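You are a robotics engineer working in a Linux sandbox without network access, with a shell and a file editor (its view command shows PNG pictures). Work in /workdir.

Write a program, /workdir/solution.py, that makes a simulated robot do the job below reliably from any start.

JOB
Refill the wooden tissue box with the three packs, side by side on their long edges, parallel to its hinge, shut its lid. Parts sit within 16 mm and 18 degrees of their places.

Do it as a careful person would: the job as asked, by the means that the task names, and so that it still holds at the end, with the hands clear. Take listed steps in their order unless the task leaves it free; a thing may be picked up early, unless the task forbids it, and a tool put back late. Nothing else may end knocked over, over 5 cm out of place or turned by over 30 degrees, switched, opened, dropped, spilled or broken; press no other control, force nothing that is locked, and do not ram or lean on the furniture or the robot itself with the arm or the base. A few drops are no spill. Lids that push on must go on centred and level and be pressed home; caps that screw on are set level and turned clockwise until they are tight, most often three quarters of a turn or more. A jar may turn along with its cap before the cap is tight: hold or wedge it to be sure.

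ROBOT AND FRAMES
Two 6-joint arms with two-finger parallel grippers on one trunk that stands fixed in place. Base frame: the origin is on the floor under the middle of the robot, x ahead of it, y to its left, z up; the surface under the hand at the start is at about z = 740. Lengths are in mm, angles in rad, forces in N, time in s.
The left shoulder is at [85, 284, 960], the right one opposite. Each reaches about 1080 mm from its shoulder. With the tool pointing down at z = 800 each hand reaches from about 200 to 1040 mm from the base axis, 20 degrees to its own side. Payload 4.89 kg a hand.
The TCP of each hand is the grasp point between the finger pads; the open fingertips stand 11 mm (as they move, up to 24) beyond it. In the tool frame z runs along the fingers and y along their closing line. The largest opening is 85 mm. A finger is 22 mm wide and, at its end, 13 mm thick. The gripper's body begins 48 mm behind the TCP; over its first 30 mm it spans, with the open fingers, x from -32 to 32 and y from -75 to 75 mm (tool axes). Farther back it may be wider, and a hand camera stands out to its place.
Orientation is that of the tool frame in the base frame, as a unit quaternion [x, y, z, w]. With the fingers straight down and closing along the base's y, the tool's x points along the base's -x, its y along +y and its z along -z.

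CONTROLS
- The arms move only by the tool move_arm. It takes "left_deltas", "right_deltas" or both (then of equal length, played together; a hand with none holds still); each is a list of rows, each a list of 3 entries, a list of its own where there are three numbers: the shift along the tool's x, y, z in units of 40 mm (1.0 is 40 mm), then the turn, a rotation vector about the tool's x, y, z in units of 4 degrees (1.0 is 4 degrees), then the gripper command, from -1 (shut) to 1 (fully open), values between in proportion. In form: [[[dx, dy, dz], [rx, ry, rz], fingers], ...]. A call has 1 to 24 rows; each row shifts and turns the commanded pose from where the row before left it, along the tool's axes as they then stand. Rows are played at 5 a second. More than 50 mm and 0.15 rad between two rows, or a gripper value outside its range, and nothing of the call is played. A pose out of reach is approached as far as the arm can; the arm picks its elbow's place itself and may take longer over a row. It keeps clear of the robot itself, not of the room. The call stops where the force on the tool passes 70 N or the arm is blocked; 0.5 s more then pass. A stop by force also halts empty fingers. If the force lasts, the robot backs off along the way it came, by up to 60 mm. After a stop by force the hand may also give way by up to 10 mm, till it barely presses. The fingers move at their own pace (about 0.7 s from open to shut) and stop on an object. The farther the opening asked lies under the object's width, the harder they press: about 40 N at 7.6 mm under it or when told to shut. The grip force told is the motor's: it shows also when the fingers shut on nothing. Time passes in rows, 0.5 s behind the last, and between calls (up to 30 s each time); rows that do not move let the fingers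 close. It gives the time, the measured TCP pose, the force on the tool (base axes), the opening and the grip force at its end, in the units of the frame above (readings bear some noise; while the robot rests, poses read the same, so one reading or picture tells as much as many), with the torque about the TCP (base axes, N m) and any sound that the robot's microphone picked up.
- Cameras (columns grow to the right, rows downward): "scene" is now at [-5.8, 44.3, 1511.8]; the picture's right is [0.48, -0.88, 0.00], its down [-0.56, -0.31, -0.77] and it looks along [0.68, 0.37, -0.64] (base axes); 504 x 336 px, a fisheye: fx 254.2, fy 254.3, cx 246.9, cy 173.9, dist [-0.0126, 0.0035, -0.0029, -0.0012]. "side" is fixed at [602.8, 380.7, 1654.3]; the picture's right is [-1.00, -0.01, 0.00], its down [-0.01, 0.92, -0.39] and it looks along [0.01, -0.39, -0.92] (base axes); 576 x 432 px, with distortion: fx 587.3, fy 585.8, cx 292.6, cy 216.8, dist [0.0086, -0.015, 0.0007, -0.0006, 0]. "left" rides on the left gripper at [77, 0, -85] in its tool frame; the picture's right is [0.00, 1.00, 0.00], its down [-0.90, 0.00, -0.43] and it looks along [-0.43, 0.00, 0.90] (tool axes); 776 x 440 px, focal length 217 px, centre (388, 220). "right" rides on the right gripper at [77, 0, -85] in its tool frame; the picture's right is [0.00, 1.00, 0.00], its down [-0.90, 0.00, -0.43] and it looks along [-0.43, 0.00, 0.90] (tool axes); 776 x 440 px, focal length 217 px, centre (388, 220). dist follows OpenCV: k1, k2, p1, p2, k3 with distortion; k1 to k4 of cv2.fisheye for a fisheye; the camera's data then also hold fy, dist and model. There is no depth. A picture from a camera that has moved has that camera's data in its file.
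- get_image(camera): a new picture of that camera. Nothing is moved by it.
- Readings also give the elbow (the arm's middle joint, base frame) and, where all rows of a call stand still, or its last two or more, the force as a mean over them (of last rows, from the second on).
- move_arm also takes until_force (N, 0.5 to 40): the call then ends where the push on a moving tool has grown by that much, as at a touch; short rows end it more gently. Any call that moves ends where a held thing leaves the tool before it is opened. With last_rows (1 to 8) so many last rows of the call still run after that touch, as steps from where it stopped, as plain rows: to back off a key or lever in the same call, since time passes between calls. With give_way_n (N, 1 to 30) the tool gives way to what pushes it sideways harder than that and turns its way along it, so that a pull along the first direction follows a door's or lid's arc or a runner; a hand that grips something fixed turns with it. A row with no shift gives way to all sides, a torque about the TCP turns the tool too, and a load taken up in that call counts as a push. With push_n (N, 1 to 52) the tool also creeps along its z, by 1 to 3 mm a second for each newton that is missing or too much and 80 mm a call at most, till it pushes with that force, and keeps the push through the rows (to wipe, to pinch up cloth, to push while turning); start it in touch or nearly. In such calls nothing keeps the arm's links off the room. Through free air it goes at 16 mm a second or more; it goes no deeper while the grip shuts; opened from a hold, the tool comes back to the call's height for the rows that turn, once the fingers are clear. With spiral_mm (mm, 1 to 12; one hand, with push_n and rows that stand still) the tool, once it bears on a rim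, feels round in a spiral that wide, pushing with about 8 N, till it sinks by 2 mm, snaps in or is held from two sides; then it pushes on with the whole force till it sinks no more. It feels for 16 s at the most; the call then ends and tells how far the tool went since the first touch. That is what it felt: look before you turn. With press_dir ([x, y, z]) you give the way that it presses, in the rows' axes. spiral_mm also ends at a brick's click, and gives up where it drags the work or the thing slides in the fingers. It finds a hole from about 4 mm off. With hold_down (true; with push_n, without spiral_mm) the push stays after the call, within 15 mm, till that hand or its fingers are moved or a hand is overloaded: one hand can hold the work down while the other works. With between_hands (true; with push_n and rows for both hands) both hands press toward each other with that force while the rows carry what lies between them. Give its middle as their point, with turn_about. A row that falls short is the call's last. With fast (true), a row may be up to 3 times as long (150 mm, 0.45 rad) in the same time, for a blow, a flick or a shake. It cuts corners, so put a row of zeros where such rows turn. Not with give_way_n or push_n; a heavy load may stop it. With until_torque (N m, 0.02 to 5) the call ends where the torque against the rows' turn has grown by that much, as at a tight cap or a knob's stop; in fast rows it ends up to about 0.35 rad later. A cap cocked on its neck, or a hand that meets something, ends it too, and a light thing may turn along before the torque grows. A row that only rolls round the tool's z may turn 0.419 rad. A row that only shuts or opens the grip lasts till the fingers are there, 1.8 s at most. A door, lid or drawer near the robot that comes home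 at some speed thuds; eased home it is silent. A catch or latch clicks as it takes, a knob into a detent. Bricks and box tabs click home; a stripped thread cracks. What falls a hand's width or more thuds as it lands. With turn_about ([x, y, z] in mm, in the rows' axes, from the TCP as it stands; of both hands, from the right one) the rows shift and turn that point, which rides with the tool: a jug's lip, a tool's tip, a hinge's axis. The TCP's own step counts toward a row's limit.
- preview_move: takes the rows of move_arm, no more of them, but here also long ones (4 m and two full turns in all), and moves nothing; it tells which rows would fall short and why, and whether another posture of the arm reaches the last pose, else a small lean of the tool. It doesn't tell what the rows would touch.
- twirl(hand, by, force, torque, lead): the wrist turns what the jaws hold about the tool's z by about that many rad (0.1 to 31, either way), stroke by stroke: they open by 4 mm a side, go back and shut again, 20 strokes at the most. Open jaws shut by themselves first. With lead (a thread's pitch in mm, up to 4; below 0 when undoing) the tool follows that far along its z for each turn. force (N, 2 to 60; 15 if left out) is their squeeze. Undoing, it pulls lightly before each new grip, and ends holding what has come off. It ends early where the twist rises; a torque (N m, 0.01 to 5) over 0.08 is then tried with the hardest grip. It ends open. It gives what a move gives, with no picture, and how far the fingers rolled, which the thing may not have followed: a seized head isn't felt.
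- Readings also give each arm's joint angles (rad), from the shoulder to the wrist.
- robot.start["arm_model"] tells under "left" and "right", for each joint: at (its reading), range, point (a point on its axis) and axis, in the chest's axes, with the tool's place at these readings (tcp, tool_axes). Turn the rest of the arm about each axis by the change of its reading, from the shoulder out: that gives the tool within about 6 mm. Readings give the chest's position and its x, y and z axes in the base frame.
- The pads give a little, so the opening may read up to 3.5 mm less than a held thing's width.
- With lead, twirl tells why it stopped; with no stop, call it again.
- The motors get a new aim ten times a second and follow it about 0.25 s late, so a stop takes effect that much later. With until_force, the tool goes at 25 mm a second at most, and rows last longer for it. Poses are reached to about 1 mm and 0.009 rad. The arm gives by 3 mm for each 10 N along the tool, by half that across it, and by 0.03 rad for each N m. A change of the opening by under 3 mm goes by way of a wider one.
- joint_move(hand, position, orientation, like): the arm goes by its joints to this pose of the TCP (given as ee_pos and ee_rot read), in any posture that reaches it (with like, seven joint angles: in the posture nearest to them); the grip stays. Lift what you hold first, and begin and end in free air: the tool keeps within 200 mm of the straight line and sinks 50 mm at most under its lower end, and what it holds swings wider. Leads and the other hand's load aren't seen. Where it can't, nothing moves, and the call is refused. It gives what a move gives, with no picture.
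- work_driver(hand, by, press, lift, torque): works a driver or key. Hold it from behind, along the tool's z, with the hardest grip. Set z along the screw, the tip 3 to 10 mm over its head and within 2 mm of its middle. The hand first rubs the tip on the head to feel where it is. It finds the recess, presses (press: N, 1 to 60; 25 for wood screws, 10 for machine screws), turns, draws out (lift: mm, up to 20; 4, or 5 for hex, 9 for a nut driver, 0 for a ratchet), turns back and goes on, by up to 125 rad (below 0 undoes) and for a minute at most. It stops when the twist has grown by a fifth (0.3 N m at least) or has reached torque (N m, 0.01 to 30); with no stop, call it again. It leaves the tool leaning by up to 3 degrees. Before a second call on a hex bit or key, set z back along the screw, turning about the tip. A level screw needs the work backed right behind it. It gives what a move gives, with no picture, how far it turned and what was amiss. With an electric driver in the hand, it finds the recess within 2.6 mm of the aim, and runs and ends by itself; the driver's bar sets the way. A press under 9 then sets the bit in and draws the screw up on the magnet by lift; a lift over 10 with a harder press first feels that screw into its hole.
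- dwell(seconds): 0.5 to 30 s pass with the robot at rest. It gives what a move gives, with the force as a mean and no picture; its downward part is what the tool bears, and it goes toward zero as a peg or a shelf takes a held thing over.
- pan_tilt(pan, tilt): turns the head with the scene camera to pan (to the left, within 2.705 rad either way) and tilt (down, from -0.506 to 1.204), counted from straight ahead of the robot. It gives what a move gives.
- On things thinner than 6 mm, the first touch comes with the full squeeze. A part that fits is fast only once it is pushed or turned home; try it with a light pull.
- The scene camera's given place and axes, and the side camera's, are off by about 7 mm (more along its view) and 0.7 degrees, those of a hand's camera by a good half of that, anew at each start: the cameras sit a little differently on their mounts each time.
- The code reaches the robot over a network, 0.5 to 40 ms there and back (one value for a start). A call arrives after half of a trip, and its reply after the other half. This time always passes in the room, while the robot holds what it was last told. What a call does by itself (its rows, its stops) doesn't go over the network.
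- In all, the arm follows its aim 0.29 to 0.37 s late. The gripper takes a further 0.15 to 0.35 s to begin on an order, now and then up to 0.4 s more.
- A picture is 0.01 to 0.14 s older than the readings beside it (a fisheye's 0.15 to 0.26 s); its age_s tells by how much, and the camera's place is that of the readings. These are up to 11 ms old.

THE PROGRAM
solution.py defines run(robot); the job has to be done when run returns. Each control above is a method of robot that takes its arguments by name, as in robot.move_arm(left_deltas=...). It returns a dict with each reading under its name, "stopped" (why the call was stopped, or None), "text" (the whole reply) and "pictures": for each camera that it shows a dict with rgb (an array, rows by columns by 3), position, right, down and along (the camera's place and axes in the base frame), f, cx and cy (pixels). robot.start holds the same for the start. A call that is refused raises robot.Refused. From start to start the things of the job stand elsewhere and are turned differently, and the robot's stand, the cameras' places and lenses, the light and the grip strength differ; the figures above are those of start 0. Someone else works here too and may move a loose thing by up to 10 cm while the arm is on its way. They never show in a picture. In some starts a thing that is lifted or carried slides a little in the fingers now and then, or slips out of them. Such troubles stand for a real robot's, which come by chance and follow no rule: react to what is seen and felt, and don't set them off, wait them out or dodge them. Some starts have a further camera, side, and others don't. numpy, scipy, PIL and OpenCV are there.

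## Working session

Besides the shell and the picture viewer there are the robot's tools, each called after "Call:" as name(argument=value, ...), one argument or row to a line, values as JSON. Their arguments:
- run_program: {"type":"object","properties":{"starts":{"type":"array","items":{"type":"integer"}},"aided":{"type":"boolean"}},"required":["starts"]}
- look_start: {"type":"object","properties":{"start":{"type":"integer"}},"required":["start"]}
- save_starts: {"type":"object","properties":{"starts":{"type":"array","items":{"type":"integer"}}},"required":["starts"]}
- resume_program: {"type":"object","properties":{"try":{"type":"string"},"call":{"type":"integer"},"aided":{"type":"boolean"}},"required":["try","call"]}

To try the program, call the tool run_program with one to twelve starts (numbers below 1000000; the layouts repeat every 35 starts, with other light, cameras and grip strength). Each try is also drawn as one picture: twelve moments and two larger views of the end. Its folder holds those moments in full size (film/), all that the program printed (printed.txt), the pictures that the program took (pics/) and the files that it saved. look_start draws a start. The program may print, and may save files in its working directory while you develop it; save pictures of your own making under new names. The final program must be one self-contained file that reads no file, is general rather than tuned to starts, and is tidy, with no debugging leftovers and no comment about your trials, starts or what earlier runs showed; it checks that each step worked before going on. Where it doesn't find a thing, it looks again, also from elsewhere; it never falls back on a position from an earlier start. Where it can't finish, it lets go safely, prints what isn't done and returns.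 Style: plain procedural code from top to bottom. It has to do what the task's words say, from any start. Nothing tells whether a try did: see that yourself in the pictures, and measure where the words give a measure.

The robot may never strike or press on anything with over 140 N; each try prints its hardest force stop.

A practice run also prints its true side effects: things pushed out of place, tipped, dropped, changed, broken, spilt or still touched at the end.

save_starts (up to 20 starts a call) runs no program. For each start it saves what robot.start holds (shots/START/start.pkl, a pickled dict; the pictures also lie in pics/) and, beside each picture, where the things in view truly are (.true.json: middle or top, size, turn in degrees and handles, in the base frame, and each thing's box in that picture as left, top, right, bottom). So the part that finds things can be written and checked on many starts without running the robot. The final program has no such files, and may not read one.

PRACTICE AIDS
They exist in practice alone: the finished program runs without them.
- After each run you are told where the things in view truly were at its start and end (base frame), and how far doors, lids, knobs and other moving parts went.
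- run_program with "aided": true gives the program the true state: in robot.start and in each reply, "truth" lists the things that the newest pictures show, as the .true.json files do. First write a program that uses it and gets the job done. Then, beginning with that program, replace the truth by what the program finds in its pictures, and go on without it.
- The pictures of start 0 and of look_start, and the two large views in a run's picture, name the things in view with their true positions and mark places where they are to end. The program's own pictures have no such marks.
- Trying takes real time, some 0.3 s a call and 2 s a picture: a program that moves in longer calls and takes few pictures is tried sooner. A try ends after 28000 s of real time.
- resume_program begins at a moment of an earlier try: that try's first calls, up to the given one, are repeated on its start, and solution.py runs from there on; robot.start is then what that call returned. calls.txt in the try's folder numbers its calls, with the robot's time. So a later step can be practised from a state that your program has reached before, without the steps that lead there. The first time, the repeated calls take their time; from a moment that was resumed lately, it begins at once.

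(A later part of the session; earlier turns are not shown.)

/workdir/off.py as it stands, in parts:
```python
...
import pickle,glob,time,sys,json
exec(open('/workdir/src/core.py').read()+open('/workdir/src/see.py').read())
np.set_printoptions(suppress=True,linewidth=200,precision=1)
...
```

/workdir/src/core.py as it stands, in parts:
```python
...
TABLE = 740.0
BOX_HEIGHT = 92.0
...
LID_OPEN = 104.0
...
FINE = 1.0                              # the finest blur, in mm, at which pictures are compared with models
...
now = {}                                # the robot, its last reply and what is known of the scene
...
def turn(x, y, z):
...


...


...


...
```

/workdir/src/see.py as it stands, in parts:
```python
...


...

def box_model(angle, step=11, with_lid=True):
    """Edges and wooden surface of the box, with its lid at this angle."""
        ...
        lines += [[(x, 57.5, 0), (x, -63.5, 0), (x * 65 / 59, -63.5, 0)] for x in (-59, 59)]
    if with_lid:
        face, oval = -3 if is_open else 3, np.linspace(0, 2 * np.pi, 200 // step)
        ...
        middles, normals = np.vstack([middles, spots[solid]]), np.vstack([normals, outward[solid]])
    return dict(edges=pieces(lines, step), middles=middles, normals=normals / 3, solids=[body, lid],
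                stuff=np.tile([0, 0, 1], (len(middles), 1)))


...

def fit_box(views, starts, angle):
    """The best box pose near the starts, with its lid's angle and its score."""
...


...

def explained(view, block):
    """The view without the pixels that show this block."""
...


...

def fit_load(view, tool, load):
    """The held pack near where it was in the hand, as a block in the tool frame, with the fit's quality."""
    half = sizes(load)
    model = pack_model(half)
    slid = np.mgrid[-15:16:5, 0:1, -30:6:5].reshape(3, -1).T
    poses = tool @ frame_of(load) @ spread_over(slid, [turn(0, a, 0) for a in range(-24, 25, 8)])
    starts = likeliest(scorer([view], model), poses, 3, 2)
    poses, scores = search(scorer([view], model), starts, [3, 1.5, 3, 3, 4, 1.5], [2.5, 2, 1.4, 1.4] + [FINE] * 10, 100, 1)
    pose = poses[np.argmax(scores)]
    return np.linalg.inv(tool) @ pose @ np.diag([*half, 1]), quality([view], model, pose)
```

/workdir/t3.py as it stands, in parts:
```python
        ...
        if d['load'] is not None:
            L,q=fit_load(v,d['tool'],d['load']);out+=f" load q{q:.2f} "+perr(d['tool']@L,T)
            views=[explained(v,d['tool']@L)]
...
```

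```bash
cd /workdir && python3 - <<'E'
s=open('src/see.py').read()
a=s.index('def fit_box');b=s.index('def explained')
s=s[:a]+'''def box_candidates(views):
    """Poses around where the box was last seen, or else where wood surrounds a darker middle."""
    if now["box"] is not None:
        return now["box"] @ spread_over(grid(-120, 121, -120, 121, 0, 12), [turn(0, 0, a) for a in range(-40, 41, 10)])
    places = grid(500, 1200, -500, 500, TABLE + BOX_HEIGHT, 9)
    ring = [(0, 0, 0)] + [44 * turn(0, 0, a)[:3, 0] for a in range(0, 360, 30)]
    ranks = []
    for view in views:
        pixels = project(view["lens"], (places[:, None] + ring).reshape(-1, 3)).reshape(-1, len(ring), 2)
        light, wood = sample(view["logs"].mean(2), pixels), sample(view["stuff"], pixels)[:, 1:, 2]
        ranks.append(wood.mean(1) + np.minimum(light.mean(1) - light[:, 0], 0.5))
    return spread_over(places[np.argsort(-np.max(ranks, 0))[:120]], [turn(0, 0, a) for a in range(0, 360, 10)])


def locate_box(views):
    """Update the box and its lid's angle from the views. Returns whether it was found."""
    poses, fits = box_candidates(views), []
    for angles in (0, 10, 16, 24, 32), (100, LID_OPEN, 96, 91, 86, 81):
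        shortlist = likeliest(scorer(views, box_model(angles[0], 30)), poses, 5, 12)
        for angle in angles:
            score = scorer(views, box_model(angle))
            starts = likeliest(score, shortlist, 4, 3)
            if now["box"] is None and angle == 0:
                starts = np.concatenate([starts @ turn(0, 0, a) for a in range(0, 360, 90)])
            fitted, scores = search(score, starts, [5, 5, 0, 0, 0, 4], [4, 3, 2, 1.4, 1.4], 40)
            (pose,), (value,) = search(score, fitted[[np.argmax(scores)]], [1, 2, 0, 0, 0, 1], [FINE] * 5, 40)
            fits.append((value * (1 if angle in (0, LID_OPEN) else 0.93), angle, pose))
    _, angle, pose = max(fits, key=lambda fit: fit[0])
    now["q"] = quality(views, box_model(angle), pose)
    now["fits"] = [(f[1], round(f[0])) for f in sorted(fits, key=lambda f: -f[0])[:3]]
    if now["q"] < 0.7:
        return False
    now.update(box=pose, lid=angle)
    return True


'''+s[b:]
s=s.replace("def box_model(angle, step=11, with_lid=True):","def box_model(angle, step=11):")
a=s.index('    if with_lid:');b=s.index('    return dict(edges=pieces(lines, step), middles=middles, normals=normals / 3')
s=s[:a]+''.join(l[4:]+'\n' for l in s[a:b].splitlines()[1:])+s[b:]
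a=s.index('def fit_load')
s=s[:a]+'''def fit_load(view, tool, load):
    """The held pack near where it was in the hand, as a block in the tool frame, with the fit's quality."""
    half, expected = sizes(load), tool @ frame_of(load)
    model = pack_model(half)
    score = scorer([view], model)
    slid = np.mgrid[-15:16:3, 0:1, -30:6:3].reshape(3, -1).T
    starts = np.concatenate([[expected]] + [likeliest(score, expected @ spread_over(slid, [turn(0, a, 0) for a in turns]),
                                                      2, 2) for turns in ([0], [-24, -16, -8, 8, 16, 24])])
    poses, scores = search(score, starts, [2, 1.5, 2, 3, 3, 1.5], [2, 1.4, 1.4] + [FINE] * 9, 80, 2)
    now['ls']=scores
    pose = poses[np.argmax(scores * [1, 0.97, 0.97, 0.9, 0.9])]
    return np.linalg.inv(tool) @ pose @ np.diag([*half, 1]), quality([view], model, pose)
'''
open('src/see.py','w').write(s)
E
sed -i "s|lid {now\['lid'\]}/{lid}\"|lid {now['lid']}/{lid} {now['fits']}\"|; s|+perr(d\['tool'\]@L,T)$|+perr(d['tool']@L,T)+str(now['ls'].round())|" t3.py
export OMP_NUM_THREADS=1 OPENBLAS_NUM_THREADS=1
python3 t3.py runs/016_start{1,2,3} > /tmp/o1.txt 2>&1 & python3 t3.py runs/016_start{5,6,7} > /tmp/o2.txt 2>&1; wait; cat /tmp/o1.txt /tmp/o2.txt | sed 's/  */ /g' | cut -c1-190
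```

```text
== runs/016_start1
v004_survey 7.1s box True q1.62 [ 1.1 -0.2 -0.4] lid 0/-0.0 [(0, 4351), (10, 2821), (16, 2292)]
 [-0. 0.3 -0.3] y-0.6 t0/0 h36
 [0.3 0.4 0.1] y-1.1 t0/0 h36
 [-0.1 0.4 -1.1] y-0.4 t0/0 h36 [[(1876, 1.47), (452, 0.3), (711, 0.68)], [(1868, 1.75), (245, 0.24), (731, 0.7)], [(1861, 1.4), (245, 0.24)]]
v005_box 1.4s box True q1.76 [ 0.4 1. -0.2] lid 0/-0.0 [(0, 1961), (10, 1220), (16, 1010)]
v006_box 1.5s box True q1.74 [0.7 1.8 0.2] lid 104.0/104.0 [(104.0, 2678), (100, 2214), (0, 1700)] [[]]
v007_pack 1.7s 
 [ 0.1 -1.4 -1.8] y-0.2 t0/0 h36
 [ 0.2 -0.1 -1.5] y-0.3 t0/0 h36 [[(810, 1.45), (224, 0.38), (263, 0.41)], [(800, 1.86), (374, 1.23)], []]
v008_load 0.5s load q1.44 [0.1 0. 0.1] y-0.1 t0/0 h36[521. 520. 333. 452. 337.]
v009_load 0.5s load q1.73 [ 0. -0.6 -0.3] y-0.0 t0/0 h36[602. 601. 504. 600. 564.]
v010_box 1.4s load q1.74 [-0.1 -0.1 0.1] y0.2 t1/0 h36[605. 612. 207. 541. 417.] box True q1.48 [ 0.9 1.6 -0.1] lid 104.0/104.0 [(104.0, 1676), (100, 1156), (96, 941)]
v011_box 2.2s box True q1.77 [0.9 1.5 0.2] lid 104.0/104.0 [(104.0, 2763), (100, 1890), (81, 1688)]
 [ 0.2 -0.6 -1.4] y0.3 t0/0 h36 [[(1295, 2.17), (747, 1.76)], []]
v012_pack 1.7s 
 [-0.8 -0.7 -0.6] y0.6 t0/0 h36
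 [ 0. -0.2 -1.1] y-0.2 t0/0 h37 [[(937, 1.51), (415, 0.54), (518, 0.97)], [(788, 1.83), (168, 0.43)], []]
v013_load 0.4s load q1.39 [-0.6 0.2 -0.7] y0.2 t2/1 h36[513. 503. 353. 479. 370.]
v014_load 0.4s load q1.40 [-0.4 -0.2 -0.1] y0.3 t0/0 h36[507. 509. 261. 442. 310.]
v015_box 1.5s load q1.41 [-0.1 0.1 0.7] y0.2 t1/0 h36[511. 512. 513. 449. 508.] box True q1.54 [1. 1.9 0. ] lid 104.0/104.0 [(104.0, 1607), (100, 1149), (96, 947)]
v016_box 2.7s box True q1.77 [0.8 1.6 0.1] lid 104.0/104.0 [(104.0, 2786), (100, 2047), (81, 1761)]
 [-0.1 -0.6 -2.5] y-0.0 t0/0 h36
 [ 0.1 0.3 -1.7] y-0.0 t0/0 h36 [[(1088, 1.83), (836, 1.62)], [(610, 1.74)], []]
v017_pack 1.0s 
 [-0.4 -0. -0.3] y0.3 t0/0 h36 [[(733, 1.7), (251, 0.61), (232, 0.61)], []]
v018_load 0.4s load q1.11 [-0.6 1.2 0.9] y-1.9 t2/0 h36[412. 408. 399. 438. 327.]
v019_load 0.4s load q1.53 [ 0.9 0.5 -0.7] y-0.0 t0/0 h36[558. 519. 242. 443. 550.]
v020_box 1.5s load q1.51 [ 0.8 0.6 -0.6] y0.2 t0/0 h36[552. 531. 180. 401. 369.] box True q1.43 [ 0.1 2.6 -0.1] lid 104.0/104.0 [(104.0, 1462), (100, 1083), (96, 969)]
v021_box 2.7s box True q1.58 [0.1 1.8 0.1] lid 104.0/104.0 [(104.0, 2383), (100, 2332), (91, 1754)]
 [-1.1 -1.3 -3. ] y0.1 t0/0 h36
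 [-1.9 -1. -4.2] y-0.3 t0/0 h36
 [-0.9 -1. -1.5] y-0.0 t0/0 h36 [[(1172, 2.21), (918, 1.98), (880, 1.51)], [(875, 1.96)], [(726, 1.79)]]
v022_box 1.3s box True q1.84 [0.3 0.9 0.7] lid 0/-0.0 [(0, 2424), (10, 1723), (16, 1684)]
== runs/016_start2
v004_survey 6.8s box True q1.88 [ 0.5 -0.2 -0.3] lid 0/-0.0 [(0, 3995), (10, 2885), (16, 2408)]
 [ 0.7 -0.1 0.9] y-0.6 t0/0 h36
 [0.9 0.1 0.8] y-0.5 t0/0 h36
 [ 0.3 -0.6 2.6] y0.0 t0/0 h36 [[(1795, 1.68), (747, 0.84), (633, 0.6)], [(1857, 1.75), (747, 0.84), (622, 0.59)], [(1318, 1.62), (747, 0.84), (557, 0.71)]]
v005_box 1.3s box True q1.85 [ 0.1 0.8 -0.1] lid 0/-0.0 [(0, 2033), (10, 1345), (16, 1153)]
v006_box 1.4s box True q1.44 [0.7 1.2 0.2] lid 104.0/104.0 [(104.0, 2420), (96, 1929), (91, 1876)] [[]]
v007_pack 1.8s 
 [-0.5 0. -0.8] y-0.5 t0/0 h36
 [-0.7 -1.3 -1. ] y-0.1 t0/0 h36 [[(818, 1.9), (219, 0.55), (420, 0.85)], [(826, 1.47), (107, 0.16), (405, 0.83)], []]
v008_load 0.6s load q1.33 [-0.8 -0.3 -0.5] y-0.3 t1/1 h36[480. 466. 283. 404. 325.]
v009_load 0.5s load q1.84 [ 0.4 -0.7 0.6] y-0.0 t1/1 h36[649. 649. 640. 557. 449.]
v010_box 1.4s load q1.84 [ 0.3 -0.3 0.8] y0.1 t1/1 h36[650. 648. 446. 557. 644.] box True q1.17 [1.3 0.6 0.1] lid 104.0/104.0 [(104.0, 1328), (100, 1157), (96, 1023)]
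v011_box 2.2s box True q1.61 [ 0.5 0.9 -0.2] lid 104.0/104.0 [(104.0, 2669), (100, 1875), (96, 1811)]
 [ 0.3 -0.2 -1.3] y0.4 t0/0 h36 [[(1189, 1.87), (846, 1.65)], []]
v012_pack 1.1s 
 [-0.5 -0.2 -0.7] y-0.2 t0/0 h36 [[(764, 1.78), (170, 0.42), (243, 1.16)], []]
v013_load 0.4s load q1.02 [-0.4 0.9 -0.6] y0.2 t1/0 h37[443. 443. 251. 409. 257.]
v014_load 0.4s load q1.48 [ 0.5 -0.3 1.1] y0.2 t1/0 h36[536. 519. 337. 503. 378.]
v015_box 1.4s load q1.49 [ 0.6 -0. 1.5] y0.7 t1/0 h36[527. 535. 332. 504. 467.] box True q1.40 [0.8 1.6 0. ] lid 104.0/104.0 [(104.0, 1496), (100, 1037), (0, 945)]
v016_box 2.5s box True q1.69 [ 0.9 0.9 -0.1] lid 104.0/104.0 [(104.0, 2810), (100, 2139), (96, 1837)]
 [ 0.7 -0.1 -2.6] y-0.0 t0/0 h36
 [ 0.6 -2.4 -2.5] y-0.4 t0/0 h36 [[(957, 1.81), (387, 0.68)], [(694, 1.73)], []]
v017_pack 1.1s 
 [-1.3 -0.1 0.4] y-0.5 t0/0 h37 [[(723, 1.68), (457, 0.73), (216, 0.32)], []]
v018_load 0.4s load q1.16 [ 1.2 -1.3 0.4] y-1.6 t1/0 h36[445. 437. 158. 350. 404.]
v019_load 0.4s load q1.19 [-0.3 -1.1 0.4] y-1.0 t1/1 h36[472. 462. 167. 389. 459.]
v020_box 1.4s load q1.21 [ 0.1 -0.3 -0.3] y-0.3 t1/1 h36[478. 482. 176. 417. 417.] box True q1.12 [0.5 2.1 0.3] lid 104.0/104.0 [(104.0, 1359), (100, 1046), (96, 928)]
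v021_box 2.6s box True q1.49 [ 0.7 0.7 -0.2] lid 104.0/104.0 [(104.0, 2308), (100, 2204), (96, 1560)]
 [ 1. -0.1 -3.1] y-0.1 t0/0 h36
 [ 1.1 -0. -3.7] y0.8 t0/0 h36
 [-0.8 -0.5 1. ] y-0.5 t0/0 h36 [[(1002, 1.78), (654, 1.01)], [(772, 1.61)], [(585, 1.56)]]
v022_box 1.2s box True q1.98 [ 0.5 1.1 -0.1] lid 0/-0.0 [(0, 2867), (10, 2056), (16, 1905)]
== runs/016_start3
v004_survey 7.2s box True q1.78 [-0.4 -0.2 0.7] lid 0/-0.0 [(0, 4679), (10, 3036), (32, 2695)]
 [-0.4 -0.1 0.3] y-0.3 t0/0 h36
 [ 0.8 -0.1 0.7] y0.3 t0/0 h36
 [-0.8 0.6 -0.7] y0.9 t1/0 h36 [[(2117, 1.59), (755, 0.56), (332, 0.29)], [(2192, 1.75), (754, 0.56), (335, 0.38)], [(1734, 1.58), (511, 0.5), (335, 0.38)]]
v005_box 1.3s box True q1.82 [-0.6 0.9 0.5] lid 0/-0.0 [(0, 2012), (10, 1252), (24, 1020)]
v006_box 1.3s box True q1.79 [-0.9 0.8 -0.3] lid 0/-0.0 [(0, 1931), (10, 1176), (24, 969)]
v007_box 1.3s box True q1.79 [-1.3 1.1 -0.4] lid 104.0/104.0 [(104.0, 2850), (100, 2065), (96, 1844)] [[]]
v008_pack 1.6s 
 [ 2. -3.1 -2. ] y0.2 t0/0 h36
 [-0.1 -0.4 0.2] y0.2 t0/0 h37 [[(1075, 1.54), (335, 0.51), (288, 0.42)], [(833, 1.93), (363, 0.81), (249, 0.81)], []]
v009_load 0.4s load q1.29 [-0.8 0.8 -0.1] y-0.8 t1/0 h36[526. 527. 344. 444. 253.]
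v010_load 0.4s load q1.72 [ 0.5 0.6 -0.5] y0.5 t1/0 h36[699. 701. 351. 463. 701.]
v011_box 1.4s load q1.71 [ 0.3 0.6 -0.3] y0.6 t1/0 h36[694. 692. 388. 557. 694.] box True q1.43 [-0.9 1. 0.2] lid 104.0/104.0 [(104.0, 1523), (100, 1055), (81, 920)]
v012_box 2.4s box True q1.78 [-1.2 0.9 -0.2] lid 104.0/104.0 [(104.0, 2805), (100, 1934), (96, 1749)]
 [-1.5 1.1 -1.1] y0.1 t0/0 h36 [[(1145, 2.02), (513, 0.86), (488, 0.85)], []]
v013_pack 1.4s 
 [-2.3 0.2 -1.2] y1.0 t0/0 h36
 [ 0.5 -0.5 0.7] y0.5 t0/0 h36 [[(963, 1.44), (335, 0.53), (384, 0.7)], [(766, 1.78), (335, 0.53), (272, 0.71)], []]
v014_load 0.4s load q1.62 [ 0.3 -0.3 0.1] y-0.2 t2/1 h36[646. 658. 462. 564. 640.]
v015_pack 1.3s 
 [ 0.5 -0.4 -0. ] y0.4 t0/0 h36
 [-90.8 38.7 14.8] y89.3 t7/0 h53 [[(681, 1.58), (287, 0.59), (132, 0.2)], [(426, 0.8)], []]
v016_load 0.4s load q1.36 [ 0.5 -0.3 -0.6] y0.0 t0/0 h37[550. 546. 370. 373. 531.]
v017_load 0.4s load q1.24 [ 0. -0.3 -0.7] y0.0 t1/1 h36[493. 538. 311. 503. 408.]
v018_box 1.4s load q1.24 [-0.1 -0.4 -0.8] y0.0 t1/1 h36[533. 532. 335. 527. 453.] box True q1.63 [-1. 1.3 -0.4] lid 104.0/104.0 [(104.0, 1815), (100, 1316), (96, 1110)]
v019_load 0.4s load q1.55 [ 0.6 0.3 -0.4] y0.1 t1/2 h36[606. 619. 442. 448. 615.]
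v020_box 1.4s load q1.57 [ 0.8 1.2 -0.4] y0.2 t1/2 h36[616. 616. 432. 427. 525.] box True q1.65 [-0.1 0.8 -0. ] lid 104.0/104.0 [(104.0, 1853), (100, 1391), (96, 1193)]
v021_load 0.4s load q1.53 [1.3 1.2 0.1] y0.1 t1/1 h36[611. 610. 428. 438. 524.]
v022_box 1.4s load q1.57 [1.3 1.3 0.1] y0.0 t1/1 h36[612. 615. 444. 454. 494.] box True q1.70 [0.2 0.5 0.1] lid 104.0/104.0 [(104.0, 1920), (100, 1475), (96, 1262)]
v023_load 0.4s load q1.54 [ 1.1 0.5 -0.4] y-0.1 t1/1 h36[593. 596. 449. 451. 549.]
v024_box 1.4s load q1.55 [ 1.2 1. -0.5] y0.1 t0/1 h36[593. 609. 435. 442. 547.] box True q1.78 [-0.1 0.4 -0.3] lid 104.0/104.0 [(104.0, 1977), (100, 1558), (96, 1328)]
v025_load 0.4s load q1.55 [ 1.3 0.2 -0.3] y0.2 t1/1 h36[620. 616. 466. 475. 544.]
v026_box 1.4s load q1.52 [ 1.5 0.6 -0.7] y-0.1 t2/1 h36[609. 612. 419. 438. 510.] box True q1.73 [0.6 1.1 0.2] lid 104.0/104.0 [(104.0, 1925), (100, 1368), (96, 1241)]
v027_pack 1.2s 
 [-0.3 -0.6 0.1] y0.2 t0/0 h36 [[(668, 1.55), (233, 0.37), (389, 0.72)], []]
v028_load 0.5s load q1.10 [ 0.5 -0.7 -0.3] y-0.8 t0/0 h37[412. 447. 294. 380. 419.]
v029_load 0.5s load q1.55 [ 0.9 0.4 -0.2] y0.2 t1/1 h36[621. 621. 464. 451. 621.]
v030_box 1.5s load q1.58 [ 0.8 0.4 -0.2] y0.2 t1/1 h36[632. 632. 422. 472. 631.] box True q1.68 [-0.1 1. -0.1] lid 104.0/104.0 [(104.0, 1926), (100, 1437), (96, 1243)]
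v031_load 0.5s load q1.57 [1.3 1. 0.1] y0.4 t1/1 h36[629. 618. 472. 480. 560.]
v032_box 1.4s load q1.55 [1.2 0.4 0.1] y0.3 t0/1 h36[619. 615. 475. 467. 541.] box True q1.68 [ 0.2 0.8 -0.1] lid 104.0/104.0 [(104.0, 1883), (100, 1447), (96, 1193)]
v033_load 0.5s load q1.56 [ 1.1 0.6 -0.4] y0.0 t1/1 h36[625. 615. 442. 455. 546.]
v034_box 1.4s load q1.54 [ 1.1 0.7 -0.5] y0.3 t1/1 h36[618. 618. 438. 446. 618.] box True q1.76 [-0.4 0.7 -0.2] lid 104.0/104.0 [(104.0, 1990), (100, 1563), (96, 1337)]
v035_load 0.4s load q1.32 [ 0.9 -0.2 -1.8] y-0.0 t2/1 h36[541. 540. 348. 475. 407.]
v036_box 1.3s load q1.33 [ 0.6 -0.2 -1.2] y-0.3 t1/1 h36[543. 545. 450. 511. 447.] box True q1.67 [-1.1 1.2 -0.3] lid 104.0/104.0 [(104.0, 1919), (100, 1456), (96, 1029)]
v037_load 0.4s load q1.55 [ 0.7 0.8 -0.8] y0.1 t1/1 h36[608. 608. 430. 405. 555.]
v038_box 1.4s load q1.58 [ 0.5 0.9 -0.4] y0.4 t1/1 h36[607. 608. 450. 453. 560.] box True q1.73 [0.7 0.2 0.3] lid 104.0/104.0 [(104.0, 1959), (100, 1506), (96, 1245)]
v039_pack 1.1s 
 [-0.6 -0. 1.4] y-0.2 t0/0 h36 [[(645, 1.5), (232, 0.46), (185, 0.55)], [(181, 0.27)]]
v040_load 0.4s load q1.10 [ 0.8 -0.4 -0.5] y-0.4 t0/0 h36[464. 498. 287. 354. 341.]
v041_load 0.5s load q1.32 [ 0.2 -1.3 -1. ] y-0.1 t3/1 h36[526. 526. 345. 484. 377.]
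v042_box 1.3s load q1.32 [ 0.2 -1.2 -1.3] y-0.0 t3/1 h36[526. 525. 398. 489. 390.] box True q1.59 [-1.1 1.5 -0.5] lid 104.0/104.0 [(104.0, 1779), (100, 1282), (96, 1076)]
v043_load 0.4s load q1.24 [-0.2 -1.3 0.1] y0.6 t3/1 h36[546. 547. 305. 509. 377.]
v044_box 1.4s load q1.28 [ 0.5 -1.1 -0.7] y0.0 t3/1 h36[533. 533. 342. 482. 449.] box True q1.61 [-1.2 2.5 -0.5] lid 104.0/104.0 [(104.0, 1785), (100, 1103), (96, 1100)]
v045_load 0.4s load q1.28 [ 0.3 -0.2 -1.8] y0.0 t3/1 h36[530. 530. 319. 454. 314.]
v046_box 1.4s load q1.29 [-0.1 -0.3 -1.4] y-0.1 t3/1 h36[525. 531. 359. 452. 445.] box True q1.60 [-1.5 2.1 -0.4] lid 104.0/104.0 [(104.0, 1834), (100, 1300), (96, 1150)]
v047_load 0.4s load q1.29 [ 0.9 -0.9 -0.7] y0.3 t3/1 h36[514. 515. 347. 555. 499.]
v048_box 1.5s load q1.26 [ 0. -1.4 0.4] y1.0 t3/1 h36[511. 518. 343. 475. 439.] box True q1.63 [-1.2 2.4 -0.6] lid 104.0/104.0 [(104.0, 1861), (100, 1311), (96, 1105)]
v049_load 0.4s load q1.32 [ 0.7 -0.9 -0.5] y-0.1 t3/1 h36[537. 542. 336. 539. 343.]
v050_box 1.6s load q1.31 [ 0.9 -0.5 -1.6] y-0.1 t2/1 h36[543. 542. 310. 535. 349.] box True q1.61 [-1.4 2.4 -0.3] lid 104.0/104.0 [(104.0, 1850), (100, 1336), (96, 1144)]
v051_pack 1.2s 
 [0.9 0.5 1.9] y0.5 t0/0 h36 [[(636, 1.48), (277, 0.63), (200, 0.3)], [(172, 0.25)]]
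v052_load 0.5s load q1.08 [ 1.4 -0.5 -1.4] y0.1 t1/0 h36[478. 450. 423. 452. 415.]
v053_load 0.5s load q1.43 [ 1.9 0.8 -0.7] y0.2 t1/1 h36[554. 591. 546. 560. 432.]
v054_box 1.4s load q1.44 [ 0.9 0.9 -0. ] y0.1 t1/1 h36[602. 575. 332. 360. 374.] box True q1.68 [0.4 2.1 0.4] lid 104.0/104.0 [(104.0, 1816), (100, 1346), (96, 1114)]
v055_load 0.4s load q1.49 [ 0.7 -0. -0.4] y0.4 t0/1 h36[585. 587. 470. 479. 589.]
v056_box 1.4s load q1.42 [ 0.8 -0.1 -0.6] y0.3 t1/1 h36[581. 580. 381. 393. 332.] box True q1.72 [0.3 1.4 0.2] lid 104.0/104.0 [(104.0, 1945), (100, 1503), (96, 1252)]
v057_load 0.4s load q1.49 [ 1.5 1. -0.7] y-0.2 t2/2 h36[598. 599. 459. 451. 597.]
v058_box 1.4s load q1.48 [ 1.2 1.1 -0.8] y-0.2 t2/2 h36[591. 591. 457. 519. 538.] box True q1.69 [0.2 1.4 0.1] lid 104.0/104.0 [(104.0, 1872), (100, 1442), (96, 1208)]
v059_load 0.4s load q1.41 [ 0.8 0.7 -0.3] y0.7 t1/1 h36[553. 564. 402. 539. 408.]
v060_box 1.4s load q1.50 [ 0.8 0.2 -0.4] y0.6 t1/1 h36[590. 601. 448. 440. 548.] box True q1.64 [0.3 1.5 0.3] lid 104.0/104.0 [(104.0, 1834), (100, 1435), (96, 1152)]
v061_load 0.4s load q1.51 [ 0.6 1.5 -0.5] y0.2 t2/1 h36[604. 602. 448. 457. 516.]
v062_box 1.4s load q1.47 [ 0.5 1.2 -0.6] y0.2 t1/1 h36[588. 593. 419. 425. 522.] box True q1.70 [0.2 1.3 0.2] lid 104.0/104.0 [(104.0, 1922), (100, 1453), (96, 1156)]
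v063_pack 1.3s 
 [0.8 0. 1.3] y0.2 t0/0 h37
 [-96.6 37. 16.3] y89.3 t8/0 h53 [[(711, 1.65), (209, 0.33), (178, 0.43)], [(456, 0.85)], []]
v064_load 0.4s load q1.17 [ 0.5 -0.1 -0.5] y-0.2 t0/0 h36[476. 466. 379. 451. 461.]
v065_load 0.4s load q1.43 [ 0.5 0.2 -0.8] y0.2 t2/1 h36[571. 573. 420. 391. 538.]
v066_box 1.3s load q1.46 [ 0.3 0.2 -0.5] y0.0 t2/1 h36[582. 581. 383. 421. 560.] box True q1.65 [0.3 1.7 0.4] lid 104.0/104.0 [(104.0, 1820), (100, 1376), (96, 1120)]
v067_load 0.4s load q1.38 [0.4 1.3 0.2] y0.8 t3/2 h36[569. 547. 330. 425. 542.]
v068_box 1.4s load q1.41 [ 1.1 1.4 -0.8] y0.5 t2/2 h36[562. 561. 407. 553. 499.] box True q1.61 [0. 1.7 0. ] lid 104.0/104.0 [(104.0, 1756), (100, 1441), (96, 1260)]
v069_load 0.4s load q1.43 [0.5 0.2 0.6] y0.2 t2/1 h36[579. 588. 348. 501. 528.]
v070_box 1.4s load q1.41 [0.7 0.1 0.2] y0.5 t2/1 h36[582. 561. 344. 366. 570.] box True q1.73 [-0.5 1.7 -0.1] lid 104.0/104.0 [(104.0, 1888), (100, 1444), (96, 1241)]
v071_load 0.4s load q1.45 [ 1. 0.4 -0.5] y0.1 t2/1 h36[589. 587. 417. 385. 588.]
v072_box 1.5s load q1.42 [ 1. 0.4 -0.4] y0.2 t2/1 h36[576. 575. 445. 405. 557.] box True q1.73 [0.4 1.5 0.3] lid 104.0/104.0 [(104.0, 1887), (100, 1481), (96, 1262)]
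v073_load 0.4s load q1.45 [ 2. 0.9 -1.4] y0.0 t2/2 h36[575. 568. 546. 430. 568.]
v074_box 1.4s load q1.46 [ 0.8 0.5 -0.1] y0.1 t2/2 h36[592. 592. 395. 363. 586.] box True q1.58 [-0.2 1.7 0.7] lid 104.0/104.0 [(104.0, 1723), (100, 1415), (96, 1220)]
v075_pack 1.1s 
 [0.2 0.4 0.6] y0.2 t0/0 h36 [[(682, 1.58), (251, 0.4), (144, 0.47)], [(198, 0.29)]]
v076_load 0.4s load q1.20 [ 1.2 -0.5 -0.9] y-0.5 t0/0 h36[477. 465. 315. 359. 410.]
v077_load 0.5s load q1.48 [ 0.4 0.7 -0. ] y-0.0 t1/1 h36[588. 586. 403. 425. 558.]
v078_box 1.4s load q1.51 [ 0.6 0.7 -0.1] y0.0 t1/1 h36[601. 591. 397. 439. 527.] box True q1.66 [-0.2 1.8 -0.1] lid 104.0/104.0 [(104.0, 1781), (100, 1294), (96, 1133)]
v079_load 0.4s load q1.50 [ 0.5 0.4 -0.2] y-0.1 t1/1 h36[595. 610. 449. 415. 598.]
v080_box 1.5s load q1.55 [ 1.7 0.8 -1.3] y0.2 t2/1 h36[606. 604. 411. 423. 576.] box True q1.66 [-0.1 1.9 -0.1] lid 104.0/104.0 [(104.0, 1829), (100, 1354), (96, 1217)]
v081_load 0.5s load q1.40 [ 0.3 -0.9 -0.1] y-0.0 t2/1 h36[557. 568. 316. 544. 559.]
v082_box 1.4s load q1.40 [ 0.3 -0.5 0.1] y0.0 t2/1 h36[568. 557. 359. 566. 389.] box True q1.58 [-1.3 2.7 -0.5] lid 104.0/104.0 [(104.0, 1762), (100, 1226), (96, 1131)]
v083_load 0.4s load q1.53 [ 0.7 0.5 -0.1] y-0.3 t1/1 h36[598. 603. 364. 402. 555.]
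< truncated lines 165-284 >
...oad 0.4s load q1.55 [ 0.1 -0. 0.5] y-0.3 t1/1 h36[539. 542. 309. 524. 561.]
v062_box 1.4s load q1.54 [ 0.1 -0.1 0.5] y-0.4 t1/1 h36[536. 534. 472. 515. 527.] box True q1.57 [0.3 0.7 0.1] lid 104.0/104.0 [(104.0, 1687), (96, 1103), (100, 956)]
v063_load 0.4s load q1.57 [-0.7 0.3 2.1] y-0.3 t2/0 h36[559. 518. 328. 557. 388.]
v064_box 1.4s load q1.58 [-0.6 0.2 2.1] y-0.4 t2/0 h36[564. 523. 322. 558. 420.] box True q1.58 [0.1 0.6 0.1] lid 104.0/104.0 [(104.0, 1675), (100, 1292), (96, 1133)]
v065_pack 1.0s 
 [ 0.6 -0.7 -0.3] y0.3 t0/0 h36 [[(789, 1.83), (300, 0.69), (156, 0.41)], []]
v066_load 0.4s load q1.11 [-0.9 0.4 -0.1] y-0.2 t1/0 h37[388. 377. 358. 363. 306.]
v067_load 0.4s load q1.47 [ 0.3 -0.1 0.3] y0.2 t1/1 h36[481. 492. 271. 478. 324.]
v068_box 1.4s load q1.48 [ 0.3 -0.1 0.3] y0.3 t1/1 h36[494. 493. 301. 485. 465.] box True q1.47 [0.2 0.7 0. ] lid 104.0/104.0 [(104.0, 1577), (100, 1052), (96, 950)]
v069_load 0.4s load q1.38 [-0.3 -0.8 0.4] y0.1 t1/1 h36[496. 435. 181. 449. 333.]
v070_box 1.4s load q1.36 [-0.3 -0.7 0.3] y0.1 t1/1 h36[486. 465. 431. 463. 327.] box True q1.48 [0.2 0.7 0.3] lid 104.0/104.0 [(104.0, 1532), (100, 1152), (96, 906)]
v071_load 0.4s load q1.39 [-0.4 -0.4 2.3] y-0.8 t1/1 h36[479. 480. 420. 420. 431.]
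v072_box 1.5s load q1.39 [-0.2 -0.6 2.1] y-0.9 t1/1 h36[491. 434. 448. 419. 339.] box True q1.43 [0.3 1.1 0.3] lid 104.0/104.0 [(104.0, 1525), (100, 1160), (96, 1022)]
v073_load 0.4s load q1.43 [-0.4 -1.4 2.6] y-2.1 t2/1 h36[530. 501. 438. 449. 337.]
v074_box 1.5s load q1.41 [-0.1 -0.9 1.6] y-0.8 t2/1 h36[509. 515. 500. 462. 457.] box True q1.54 [-0.9 0.9 -0.3] lid 104.0/104.0 [(104.0, 1686), (100, 1279), (96, 1067)]
v075_load 0.5s load q1.45 [-1.3 -0.4 1.2] y0.4 t2/0 h36[504. 514. 336. 456. 457.]
v076_box 1.8s load q1.46 [-0.4 -0.9 -0.5] y0.5 t1/0 h36[507. 506. 339. 439. 486.] box True q1.47 [-0.2 0.7 0.1] lid 104.0/104.0 [(104.0, 1526), (100, 1191), (96, 1046)]
v077_pack 1.2s 
 [ 0.7 -0.2 0.9] y-0.0 t0/0 h36 [[(700, 1.62), (227, 0.57), (242, 0.63)], []]
v078_load 0.4s load q1.22 [-6.6 0.3 -1.5] y-1.3 t9/0 h37[308. 342. 298. 405. 295.]
v079_load 0.4s load q1.47 [-0.4 -1. 0.9] y-0.1 t2/0 h36[513. 513. 328. 470. 378.]
v080_box 1.4s load q1.48 [-0.4 -1. 0.8] y-0.1 t2/0 h36[515. 515. 425. 462. 350.] box True q1.42 [ 0. 1.2 -0.7] lid 104.0/104.0 [(104.0, 1556), (100, 1129), (96, 956)]
v081_load 0.4s load q1.52 [-0.4 -0.8 1.6] y-0.6 t2/0 h36[528. 519. 351. 534. 401.]
v082_box 1.4s load q1.44 [-0.4 0.2 1.7] y0.5 t2/0 h36[513. 511. 511. 497. 371.] box True q1.53 [-0.3 0.9 -0.6] lid 104.0/104.0 [(104.0, 1600), (96, 1080), (100, 908)]
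v083_load 0.4s load q1.42 [-0.6 -0.5 1.6] y-0.6 t3/0 h36[519. 506. 343. 497. 499.]
v084_box 1.3s load q1.25 [ 9.7 -1.4 -8.4] y-0.2 t11/0 h36[525. 520. 588. 509. 513.] box True q1.45 [-1. 1.2 -1. ] lid 104.0/104.0 [(104.0, 1579), (100, 1134), (96, 1027)]
v085_load 0.4s load q1.45 [-0.3 0.4 0.7] y0.5 t2/0 h36[503. 506. 490. 485. 340.]
v086_box 1.4s load q1.47 [-0.2 -0.1 0.8] y-0.4 t2/0 h36[524. 511. 512. 501. 511.] box True q1.54 [-0.9 1.1 -1.2] lid 104.0/104.0 [(104.0, 1610), (100, 1232), (96, 1033)]
v087_load 0.4s load q1.47 [-0.5 -0.9 1.9] y-0.4 t2/1 h36[511. 512. 426. 468. 479.]
v088_box 1.4s load q1.45 [-0.4 -1. 2. ] y-0.7 t2/1 h36[517. 506. 484. 481. 371.] box True q1.53 [-0.3 1.1 -0.7] lid 104.0/104.0 [(104.0, 1616), (100, 1201), (96, 1064)]
v089_pack 1.0s 
 [0.1 0.1 0.1] y-0.2 t0/0 h36 [[(747, 1.73), (200, 0.43), (153, 0.4)], []]
v090_load 0.4s load q1.28 [-9.4 0.2 -9.8] y1.0 t6/0 h36[397. 420. 468. 490. 468.]
v091_load 0.4s load q1.56 [-0.3 -1.4 0.4] y-1.0 t3/0 h36[593. 588. 375. 534. 411.]
v092_box 1.6s load q1.59 [-0.5 -1.2 0.5] y-0.9 t3/0 h36[605. 576. 467. 542. 446.] box True q1.41 [-0.1 0.8 -1. ] lid 104.0/104.0 [(104.0, 1460), (96, 918), (100, 881)]
v093_load 0.5s load q1.60 [ 0.3 -0.1 -1.3] y-0.1 t1/1 h36[594. 586. 470. 544. 478.]
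v094_box 1.5s load q1.60 [ 0.1 -0.3 -1.4] y0.1 t1/1 h36[582. 583. 356. 541. 574.] box True q1.46 [-1. 0.8 -0.8] lid 104.0/104.0 [(104.0, 1553), (96, 939), (100, 886)]
v095_load 0.4s load q1.59 [ 0.1 -0.4 -0.3] y-0.2 t3/1 h36[607. 586. 387. 558. 403.]
v096_box 1.4s load q1.52 [ 0.1 -0.4 -0.2] y-0.3 t3/1 h36[578. 577. 537. 525. 454.] box True q1.53 [-0.5 1. -0.6] lid 104.0/104.0 [(104.0, 1623), (100, 1287), (96, 1080)]
v097_load 0.4s load q1.51 [-0.4 -0.5 0.4] y-1.1 t3/1 h36[578. 575. 373. 528. 439.]
v098_box 1.5s load q1.56 [-0. -0.2 -0.5] y-0.0 t1/1 h36[579. 584. 460. 524. 582.] box True q1.44 [-0.3 1. -0.7] lid 104.0/104.0 [(104.0, 1500), (96, 941), (100, 863)]
v099_load 0.4s load q1.58 [ 0.5 -0.8 -0.8] y0.1 t2/2 h36[590. 590. 507. 486. 479.]
v100_box 1.4s load q1.62 [ 0.6 -0.8 -0.8] y0.1 t2/2 h36[605. 603. 476. 535. 460.] box True q1.62 [-0.5 0.8 -0.6] lid 104.0/104.0 [(104.0, 1722), (100, 1301), (96, 1084)]
v101_pack 1.1s 
 [-0. -0.4 0.3] y-0.3 t0/0 h36 [[(752, 1.75), (188, 0.31), (177, 0.46)], []]
v102_load 0.4s load q1.23 [-1.9 0.9 -0.6] y-0.4 t2/0 h36[442. 440. 244. 442. 398.]
v103_load 0.4s load q1.45 [-1. -0.9 1.8] y-1.4 t2/0 h36[530. 519. 455. 516. 359.]
v104_box 1.4s load q1.45 [ 0. -0.9 1.4] y-1.3 t1/0 h36[527. 501. 483. 484. 474.] box True q1.65 [-0.4 1.1 -0.6] lid 104.0/104.0 [(104.0, 1711), (100, 1249), (96, 1078)]
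v105_load 0.5s load q1.48 [-0.5 -1.4 1.8] y-1.3 t2/0 h36[529. 510. 427. 483. 504.]
v106_box 1.4s load q1.47 [-0.4 -1.3 2.3] y-1.2 t2/0 h36[529. 486. 418. 475. 459.] box True q1.56 [-0.2 1.2 -0.4] lid 104.0/104.0 [(104.0, 1622), (100, 1182), (96, 903)]
v107_load 0.4s load q1.27 [10.5 -1.9 -7.9] y-1.7 t12/1 h36[501. 495. 577. 502. 372.]
v108_box 1.4s load q1.46 [ 0.1 -1. 1.8] y-0.7 t2/1 h36[491. 490. 442. 508. 373.] box True q1.58 [-0.2 1.2 -0.3] lid 104.0/104.0 [(104.0, 1629), (100, 1065), (96, 1029)]
v109_load 0.4s load q1.44 [-0.6 -0.9 1.9] y-1.1 t2/0 h36[516. 519. 446. 470. 357.]
v110_box 1.4s load q1.40 [-0.4 -0.8 2.1] y-1.1 t2/0 h36[514. 495. 280. 473. 376.] box True q1.53 [-1.2 1.5 -1.3] lid 104.0/104.0 [(104.0, 1562), (100, 1180), (96, 1027)]
v111_load 0.4s load q1.18 [10.1 -1.8 -8.7] y-0.9 t10/1 h36[485. 492. 544. 452. 419.]
v112_box 1.6s load q1.46 [ 0. -1.5 1.2] y-0.8 t2/1 h36[505. 450. 236. 466. 404.] box True q1.63 [-1.2 1.2 -1.3] lid 104.0/104.0 [(104.0, 1659), (100, 1263), (96, 1130)]
v113_pack 1.2s 
 [0.4 0.4 0.4] y0.5 t0/0 h36 [[(736, 1.71), (82, 0.13), (209, 0.54)], []]
v114_load 0.5s load q1.22 [-0.4 1.2 -0.1] y-1.0 t0/0 h36[419. 420. 206. 400. 382.]
v115_load 0.5s load q1.39 [ 1.9 -0.4 -1.1] y-0.3 t2/0 h36[475. 465. 243. 476. 350.]
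v116_box 1.4s load q1.40 [ 1.6 -0.2 -1.3] y-0.2 t1/0 h36[479. 467. 241. 472. 370.] box True q1.53 [-0.4 1.3 -0.6] lid 104.0/104.0 [(104.0, 1588), (100, 1226), (96, 1051)]
v117_load 0.4s load q1.39 [0.7 0.3 0.7] y0.0 t2/0 h36[477. 468. 230. 413. 445.]
v118_box 1.4s load q1.45 [0.6 0.4 0.7] y0.0 t2/0 h36[497. 490. 246. 461. 393.] box True q1.48 [ 0.1 1.4 -0.6] lid 104.0/104.0 [(104.0, 1480), (96, 1004), (100, 830)]
v119_load 0.4s load q1.37 [ 0.5 -0.2 0.3] y-0.3 t2/1 h36[471. 460. 244. 449. 447.]
v120_box 1.4s load q1.46 [0.6 0.1 0.5] y0.3 t3/1 h36[488. 490. 258. 442. 455.] box True q1.47 [-0.1 1.2 -0.7] lid 104.0/104.0 [(104.0, 1487), (100, 1079), (96, 1031)]
v121_load 0.4s load q1.42 [1.3 0.1 0.1] y0.6 t1/1 h36[486. 483. 241. 443. 387.]
v122_box 1.4s load q1.45 [ 1.3 0.1 -0.5] y0.3 t1/1 h36[484. 480. 444. 463. 430.] box True q1.44 [-0.3 1.2 -0.6] lid 104.0/104.0 [(104.0, 1437), (100, 978), (96, 916)]
v123_load 0.4s load q1.45 [ 2.2 -0.3 -0.7] y0.2 t2/1 h36[497. 490. 252. 488. 372.]
v124_box 1.4s load q1.50 [ 2. -0. -1.1] y0.9 t2/1 h36[489. 462. 227. 455. 430.] box True q1.40 [-0.3 1.3 -0.9] lid 104.0/104.0 [(104.0, 1415), (100, 1062), (96, 927)]
v125_pack 1.0s 
 [0. 0.2 0.8] y0.1 t0/0 h37 [[(719, 1.67), (198, 0.43), (481, 1.14)], []]
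v126_load 0.4s load q1.20 [-2.6 0.1 0.4] y0.2 t2/0 h36[399. 394. 242. 385. 358.]
v127_load 0.4s load q1.40 [ 0.2 -1.7 -0.4] y-0.6 t2/0 h36[491. 483. 439. 505. 458.]
v128_box 1.4s load q1.51 [-0.8 0. 1.4] y0.4 t1/0 h36[504. 503. 457. 515. 497.] box True q1.52 [-0.5 1. -0.5] lid 104.0/104.0 [(104.0, 1619), (100, 1129), (96, 1053)]
v129_load 0.4s load q1.46 [-1. 0.2 1.9] y-0.1 t2/0 h36[485. 495. 438. 490. 494.]
v130_box 1.4s load q1.46 [-0.4 -1.7 0.1] y-1.2 t2/0 h36[499. 500. 393. 491. 498.] box True q1.56 [-0.2 1.2 -0.3] lid 104.0/104.0 [(104.0, 1633), (100, 1220), (96, 1040)]
v131_load 0.4s load q1.47 [-0.5 0.6 2. ] y0.5 t2/1 h36[491. 483. 422. 472. 455.]
v132_box 1.4s load q1.48 [-0.4 -0.5 1.5] y-1.0 t2/1 h36[508. 503. 443. 501. 472.] box True q1.36 [-0.6 0.9 -0.6] lid 104.0/104.0 [(104.0, 1399), (100, 1055), (96, 951)]
v133_load 0.4s load q1.51 [ 0.4 -0.6 -0.5] y0.1 t1/1 h36[515. 510. 416. 501. 453.]
v134_box 1.5s load q1.54 [-0.5 -0.8 1.2] y-0.5 t2/1 h36[514. 515. 445. 508. 491.] box True q1.44 [-0.2 1.3 -0.7] lid 104.0/104.0 [(104.0, 1471), (100, 1088), (96, 1040)]
v135_load 0.4s load q1.48 [-0.8 -0.8 1.6] y-0.1 t3/1 h36[495. 474. 392. 490. 461.]
v136_box 1.5s load q1.19 [ 10.5 -1.5 -10.5] y-2.1 t11/1 h36[502. 478. 539. 497. 470.] box True q1.49 [-0.5 0.9 -0.5] lid 104.0/104.0 [(104.0, 1568), (100, 1214), (96, 1005)]
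v137_box 1.3s box True q1.69 [-0.3 0.2 0.6] lid 0/-0.0 [(0, 2437), (10, 1757), (16, 1560)]
== runs/016_start6
v004_survey 7.2s box True q1.50 [ 0.2 -0.1 -0.3] lid 0/-0.0 [(0, 3797), (10, 2850), (16, 2457)]
 [ 1.7 -0.3 1.2] y-0.1 t0/0 h37
 [-0.2 0.1 1.1] y-0.6 t0/0 h36
 [0.7 0.9 1.3] y-0.5 t0/0 h36 [[(1996, 1.6), (875, 0.73), (979, 0.75)], [(1875, 1.57), (834, 0.61), (979, 0.75)], [(1734, 1.65), (979, 0.75)]]
v005_box 1.3s box True q1.57 [-0.4 0.6 -0.5] lid 0/-0.0 [(0, 1738), (10, 1096), (32, 802)]
v006_box 1.2s box True q1.91 [-1.5 0.6 -0.3] lid 0/-0.0 [(0, 2268), (10, 1834), (16, 1516)]
v007_box 1.4s box True q1.72 [-0.7 0.8 -0.3] lid 0/-0.0 [(0, 1907), (10, 1277), (16, 1052)]
v008_box 1.4s box True q1.52 [-1.1 1.7 -0.2] lid 104.0/104.0 [(104.0, 2424), (100, 2048), (0, 1625)] [[]]
v009_pack 1.6s 
 [ 0.4 0.7 -0.4] y-0.5 t0/0 h36
 [ 0.4 -0.3 -0.7] y0.1 t0/0 h37 [[(806, 2.06), (241, 0.58), (592, 1.38)], [(735, 1.7), (239, 0.38)], []]
v010_load 0.4s load q1.50 [-0.2 -0. 0.4] y0.5 t0/0 h37[544. 543. 383. 430. 538.]
v011_load 0.4s load q1.44 [-0.8 0.4 1. ] y0.4 t1/1 h36[592. 601. 360. 449. 601.]
v012_box 1.3s load q1.52 [-0.6 0.8 0.8] y0.4 t1/1 h36[624. 623. 320. 458. 616.] box True q1.17 [-1. 1.7 -0.4] lid 104.0/104.0 [(104.0, 1365), (96, 914), (86, 835)]
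v013_box 2.2s box True q1.55 [-1.4 1.6 0. ] lid 104.0/104.0 [(104.0, 2463), (100, 2056), (96, 1609)]
 [ 0.3 -1.3 -2.1] y0.2 t0/0 h37 [[(1152, 1.88), (665, 1.29)], []]
v014_pack 1.1s 
 [ 0.4 -0.5 -1.1] y-0.7 t0/0 h36 [[(756, 1.75), (126, 0.27), (188, 0.49)], []]
v015_load 0.4s load q1.11 [-0.7 -0.2 0.6] y-0.4 t1/0 h37[396. 396. 224. 373. 301.]
v016_load 0.4s load q1.41 [-0.5 0.3 0.6] y0.2 t1/0 h36[522. 518. 286. 372. 515.]
v017_box 1.4s load q1.40 [-0.3 0. 0.4] y0.3 t2/0 h36[518. 513. 275. 361. 508.] box True q1.22 [-1.1 2.3 -0.2] lid 104.0/104.0 [(104.0, 1323), (100, 945), (96, 887)]
v018_box 2.5s box True q1.44 [-1.1 1.4 -0.3] lid 104.0/104.0 [(104.0, 2233), (100, 1908), (96, 1485)]
 [ 0.7 -2.1 -1.7] y0.9 t0/0 h37
 [-0.2 0.7 -2. ] y0.6 t0/0 h36 [[(887, 1.51), (270, 0.44)], [(470, 1.51)], []]
v019_pack 1.1s 
 [-0.1 -0.1 0.2] y-0.3 t0/0 h36 [[(705, 1.62), (262, 0.53), (136, 0.28)], []]
v020_load 0.4s load q0.77 [ 2.3 -0.2 -1.9] y0.7 t1/0 h36[309. 299. 261. 268. 277.]
v022_survey 5.6s box True q1.23 [-1.4 -0. 0. ] lid 104.0/104.0 [(104.0, 2499), (96, 1929), (91, 1897)]
 [-0.1 0.9 1.1] y-0.0 t0/0 h36
 [ 2.1 1.7 -1.5] y0.5 t0/0 h36 [[(1737, 1.49), (960, 0.72), (581, 0.45)], [(796, 1.38), (686, 1.51), (393, 0.69)], []]
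v023_pack 1.1s 
 [-0.1 -0. 0.3] y0.2 t0/0 h36 [[(684, 1.58), (282, 0.57), (98, 0.15)], []]
v024_load 0.4s load q0.87 [ 0.9 0.1 -1.1] y-0.1 t1/1 h37[347. 346. 271. 323. 329.]
v025_load 0.4s load q1.35 [ 0.3 0.3 -0.6] y-0.5 t1/1 h36[552. 562. 364. 465. 541.]
v026_box 1.4s load q1.42 [ 0.6 0.9 -0.9] y0.2 t0/1 h36[562. 567. 280. 561. 561.] box True q1.35 [-1.3 2.7 -0.1] lid 104.0/104.0 [(104.0, 1666), (100, 1368), (96, 1095)]
v027_box 2.5s box True q1.49 [-1.3 1.6 -0.4] lid 104.0/104.0 [(104.0, 2328), (100, 2325), (96, 1862)]
 [-0.6 -0.5 -2.5] y-0.2 t0/0 h36
 [ 0.7 -0.4 -2.6] y-0.2 t0/0 h36
 [ 0.1 -2.2 -1.5] y1.0 t0/0 h37 [[(1190, 2.04), (1187, 1.87), (681, 1.04)], [(857, 1.85)], [(619, 1.6)]]
v028_box 1.2s box True q1.81 [-0.6 0.6 0.2] lid 0/-0.0 [(0, 2684), (10, 1943), (16, 1635)]
== runs/016_start7
v004_survey 6.2s box True q1.57 [ 0.2 -0.7 -0.1] lid 0/-0.0 [(0, 4182), (10, 2429), (104.0, 2148)]
 [ 0.1 -0.5 -1.1] y-0.9 t0/0 h37
 [ 1. 0.7 -0.7] y0.3 t0/0 h36
 [ 0.5 -1.8 -0.5] y-0.4 t0/0 h36 [[(1984, 1.59), (727, 0.61), (842, 0.82)], [(1786, 1.79), (422, 0.32), (842, 0.82)], [(1418, 1.45), (267, 0.27), (420, 0.41)]]
v005_box 1.3s box True q1.69 [0.3 0.4 0.3] lid 0/-0.0 [(0, 1830), (10, 1180), (16, 994)]
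v006_box 1.3s box True q1.55 [ 1.3 1.2 -0.5] lid 104.0/104.0 [(104.0, 2410), (100, 2094), (96, 1602)] [[]]
v007_pack 1.0s 
 [-0.6 -0. 0.6] y-0.1 t0/0 h36 [[(726, 1.68), (206, 0.44), (228, 0.77)], []]
v008_load 0.4s load q1.29 [-12.1 0. -7.8] y1.0 t15/0 h37[418. 419. 266. 476. 417.]
v009_load 0.4s load q1.78 [-0.3 -0.3 -0. ] y-0.0 t1/0 h36[651. 651. 486. 561. 650.]
v010_box 1.4s load q1.83 [-0.2 -0.3 -0.2] y0.1 t0/0 h36[653. 656. 452. 658. 648.] box True q1.36 [ 1.3 0.8 -0.7] lid 104.0/104.0 [(104.0, 1570), (100, 1130), (91, 959)]
v011_box 2.2s box True q1.57 [ 1.1 1.1 -0.5] lid 104.0/104.0 [(104.0, 2472), (100, 2079), (96, 1589)]
 [-0.5 0.9 -2.3] y0.1 t0/0 h36 [[(1160, 1.98), (558, 1.32)], []]
v012_pack 1.2s 
 [ 0.2 -0.2 -0.9] y0.2 t0/0 h36 [[(761, 1.76), (211, 0.51), (252, 1.19)], []]
v013_load 0.5s load q1.39 [-0.4 1.1 -0.6] y0.2 t1/0 h36[516. 515. 316. 475. 350.]
v014_load 0.4s load q1.55 [ 0.2 -0.7 -0.8] y0.5 t1/0 h36[599. 599. 447. 469. 562.]
v015_box 1.4s load q1.58 [ 0.2 -0.8 -0.8] y0.3 t1/0 h36[599. 592. 133. 483. 339.] box True q1.42 [ 1.5 1.5 -0.6] lid 104.0/104.0 [(104.0, 1587), (100, 1240), (96, 947)]
v016_box 2.5s box True q1.61 [ 1.3 1.1 -0.7] lid 104.0/104.0 [(104.0, 2563), (100, 2259), (96, 1685)]
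 [-0.6 0.5 -3. ] y-0.3 t0/0 h37
 [-0. 2.1 -1.9] y-0.3 t0/0 h36 [[(930, 1.72), (704, 1.37)], [(574, 1.6)], []]
v017_pack 1.1s 
 [ 0.1 -0.4 1. ] y-0.4 t0/0 h36 [[(693, 1.6), (318, 0.63), (154, 0.51)], []]
v018_load 0.4s load q1.30 [ 0.3 -1. 0.5] y-0.9 t3/3 h36[524. 518. 417. 419. 384.]
v019_load 0.5s load q1.47 [ 1.8 0.1 -0.9] y-0.2 t0/0 h36[593. 593. 188. 592. 592.]
v020_box 1.5s load q1.46 [ 1.7 0.1 -0.8] y-0.4 t0/0 h36[590. 591. 180. 344. 590.] box True q1.31 [ 0.4 0.8 -0.5] lid 104.0/104.0 [(104.0, 1630), (100, 1318), (96, 1054)]
v021_box 2.5s box True q1.46 [ 0.5 0.3 -0.5] lid 104.0/104.0 [(104.0, 2306), (100, 2233), (96, 1745)]
 [-2.1 0. -2.6] y0.0 t0/0 h37
 [-1.9 1.6 -2.1] y-0.0 t0/0 h36
 [-1.7 2.5 -2.5] y-0.0 t0/0 h37 [[(1068, 2.03), (716, 1.07)], [(760, 1.69)], [(572, 1.66)]]
v022_box 1.2s box True q1.72 [-0. 0.8 0.2] lid 0/-0.0 [(0, 2544), (10, 1739), (16, 1598)]
```

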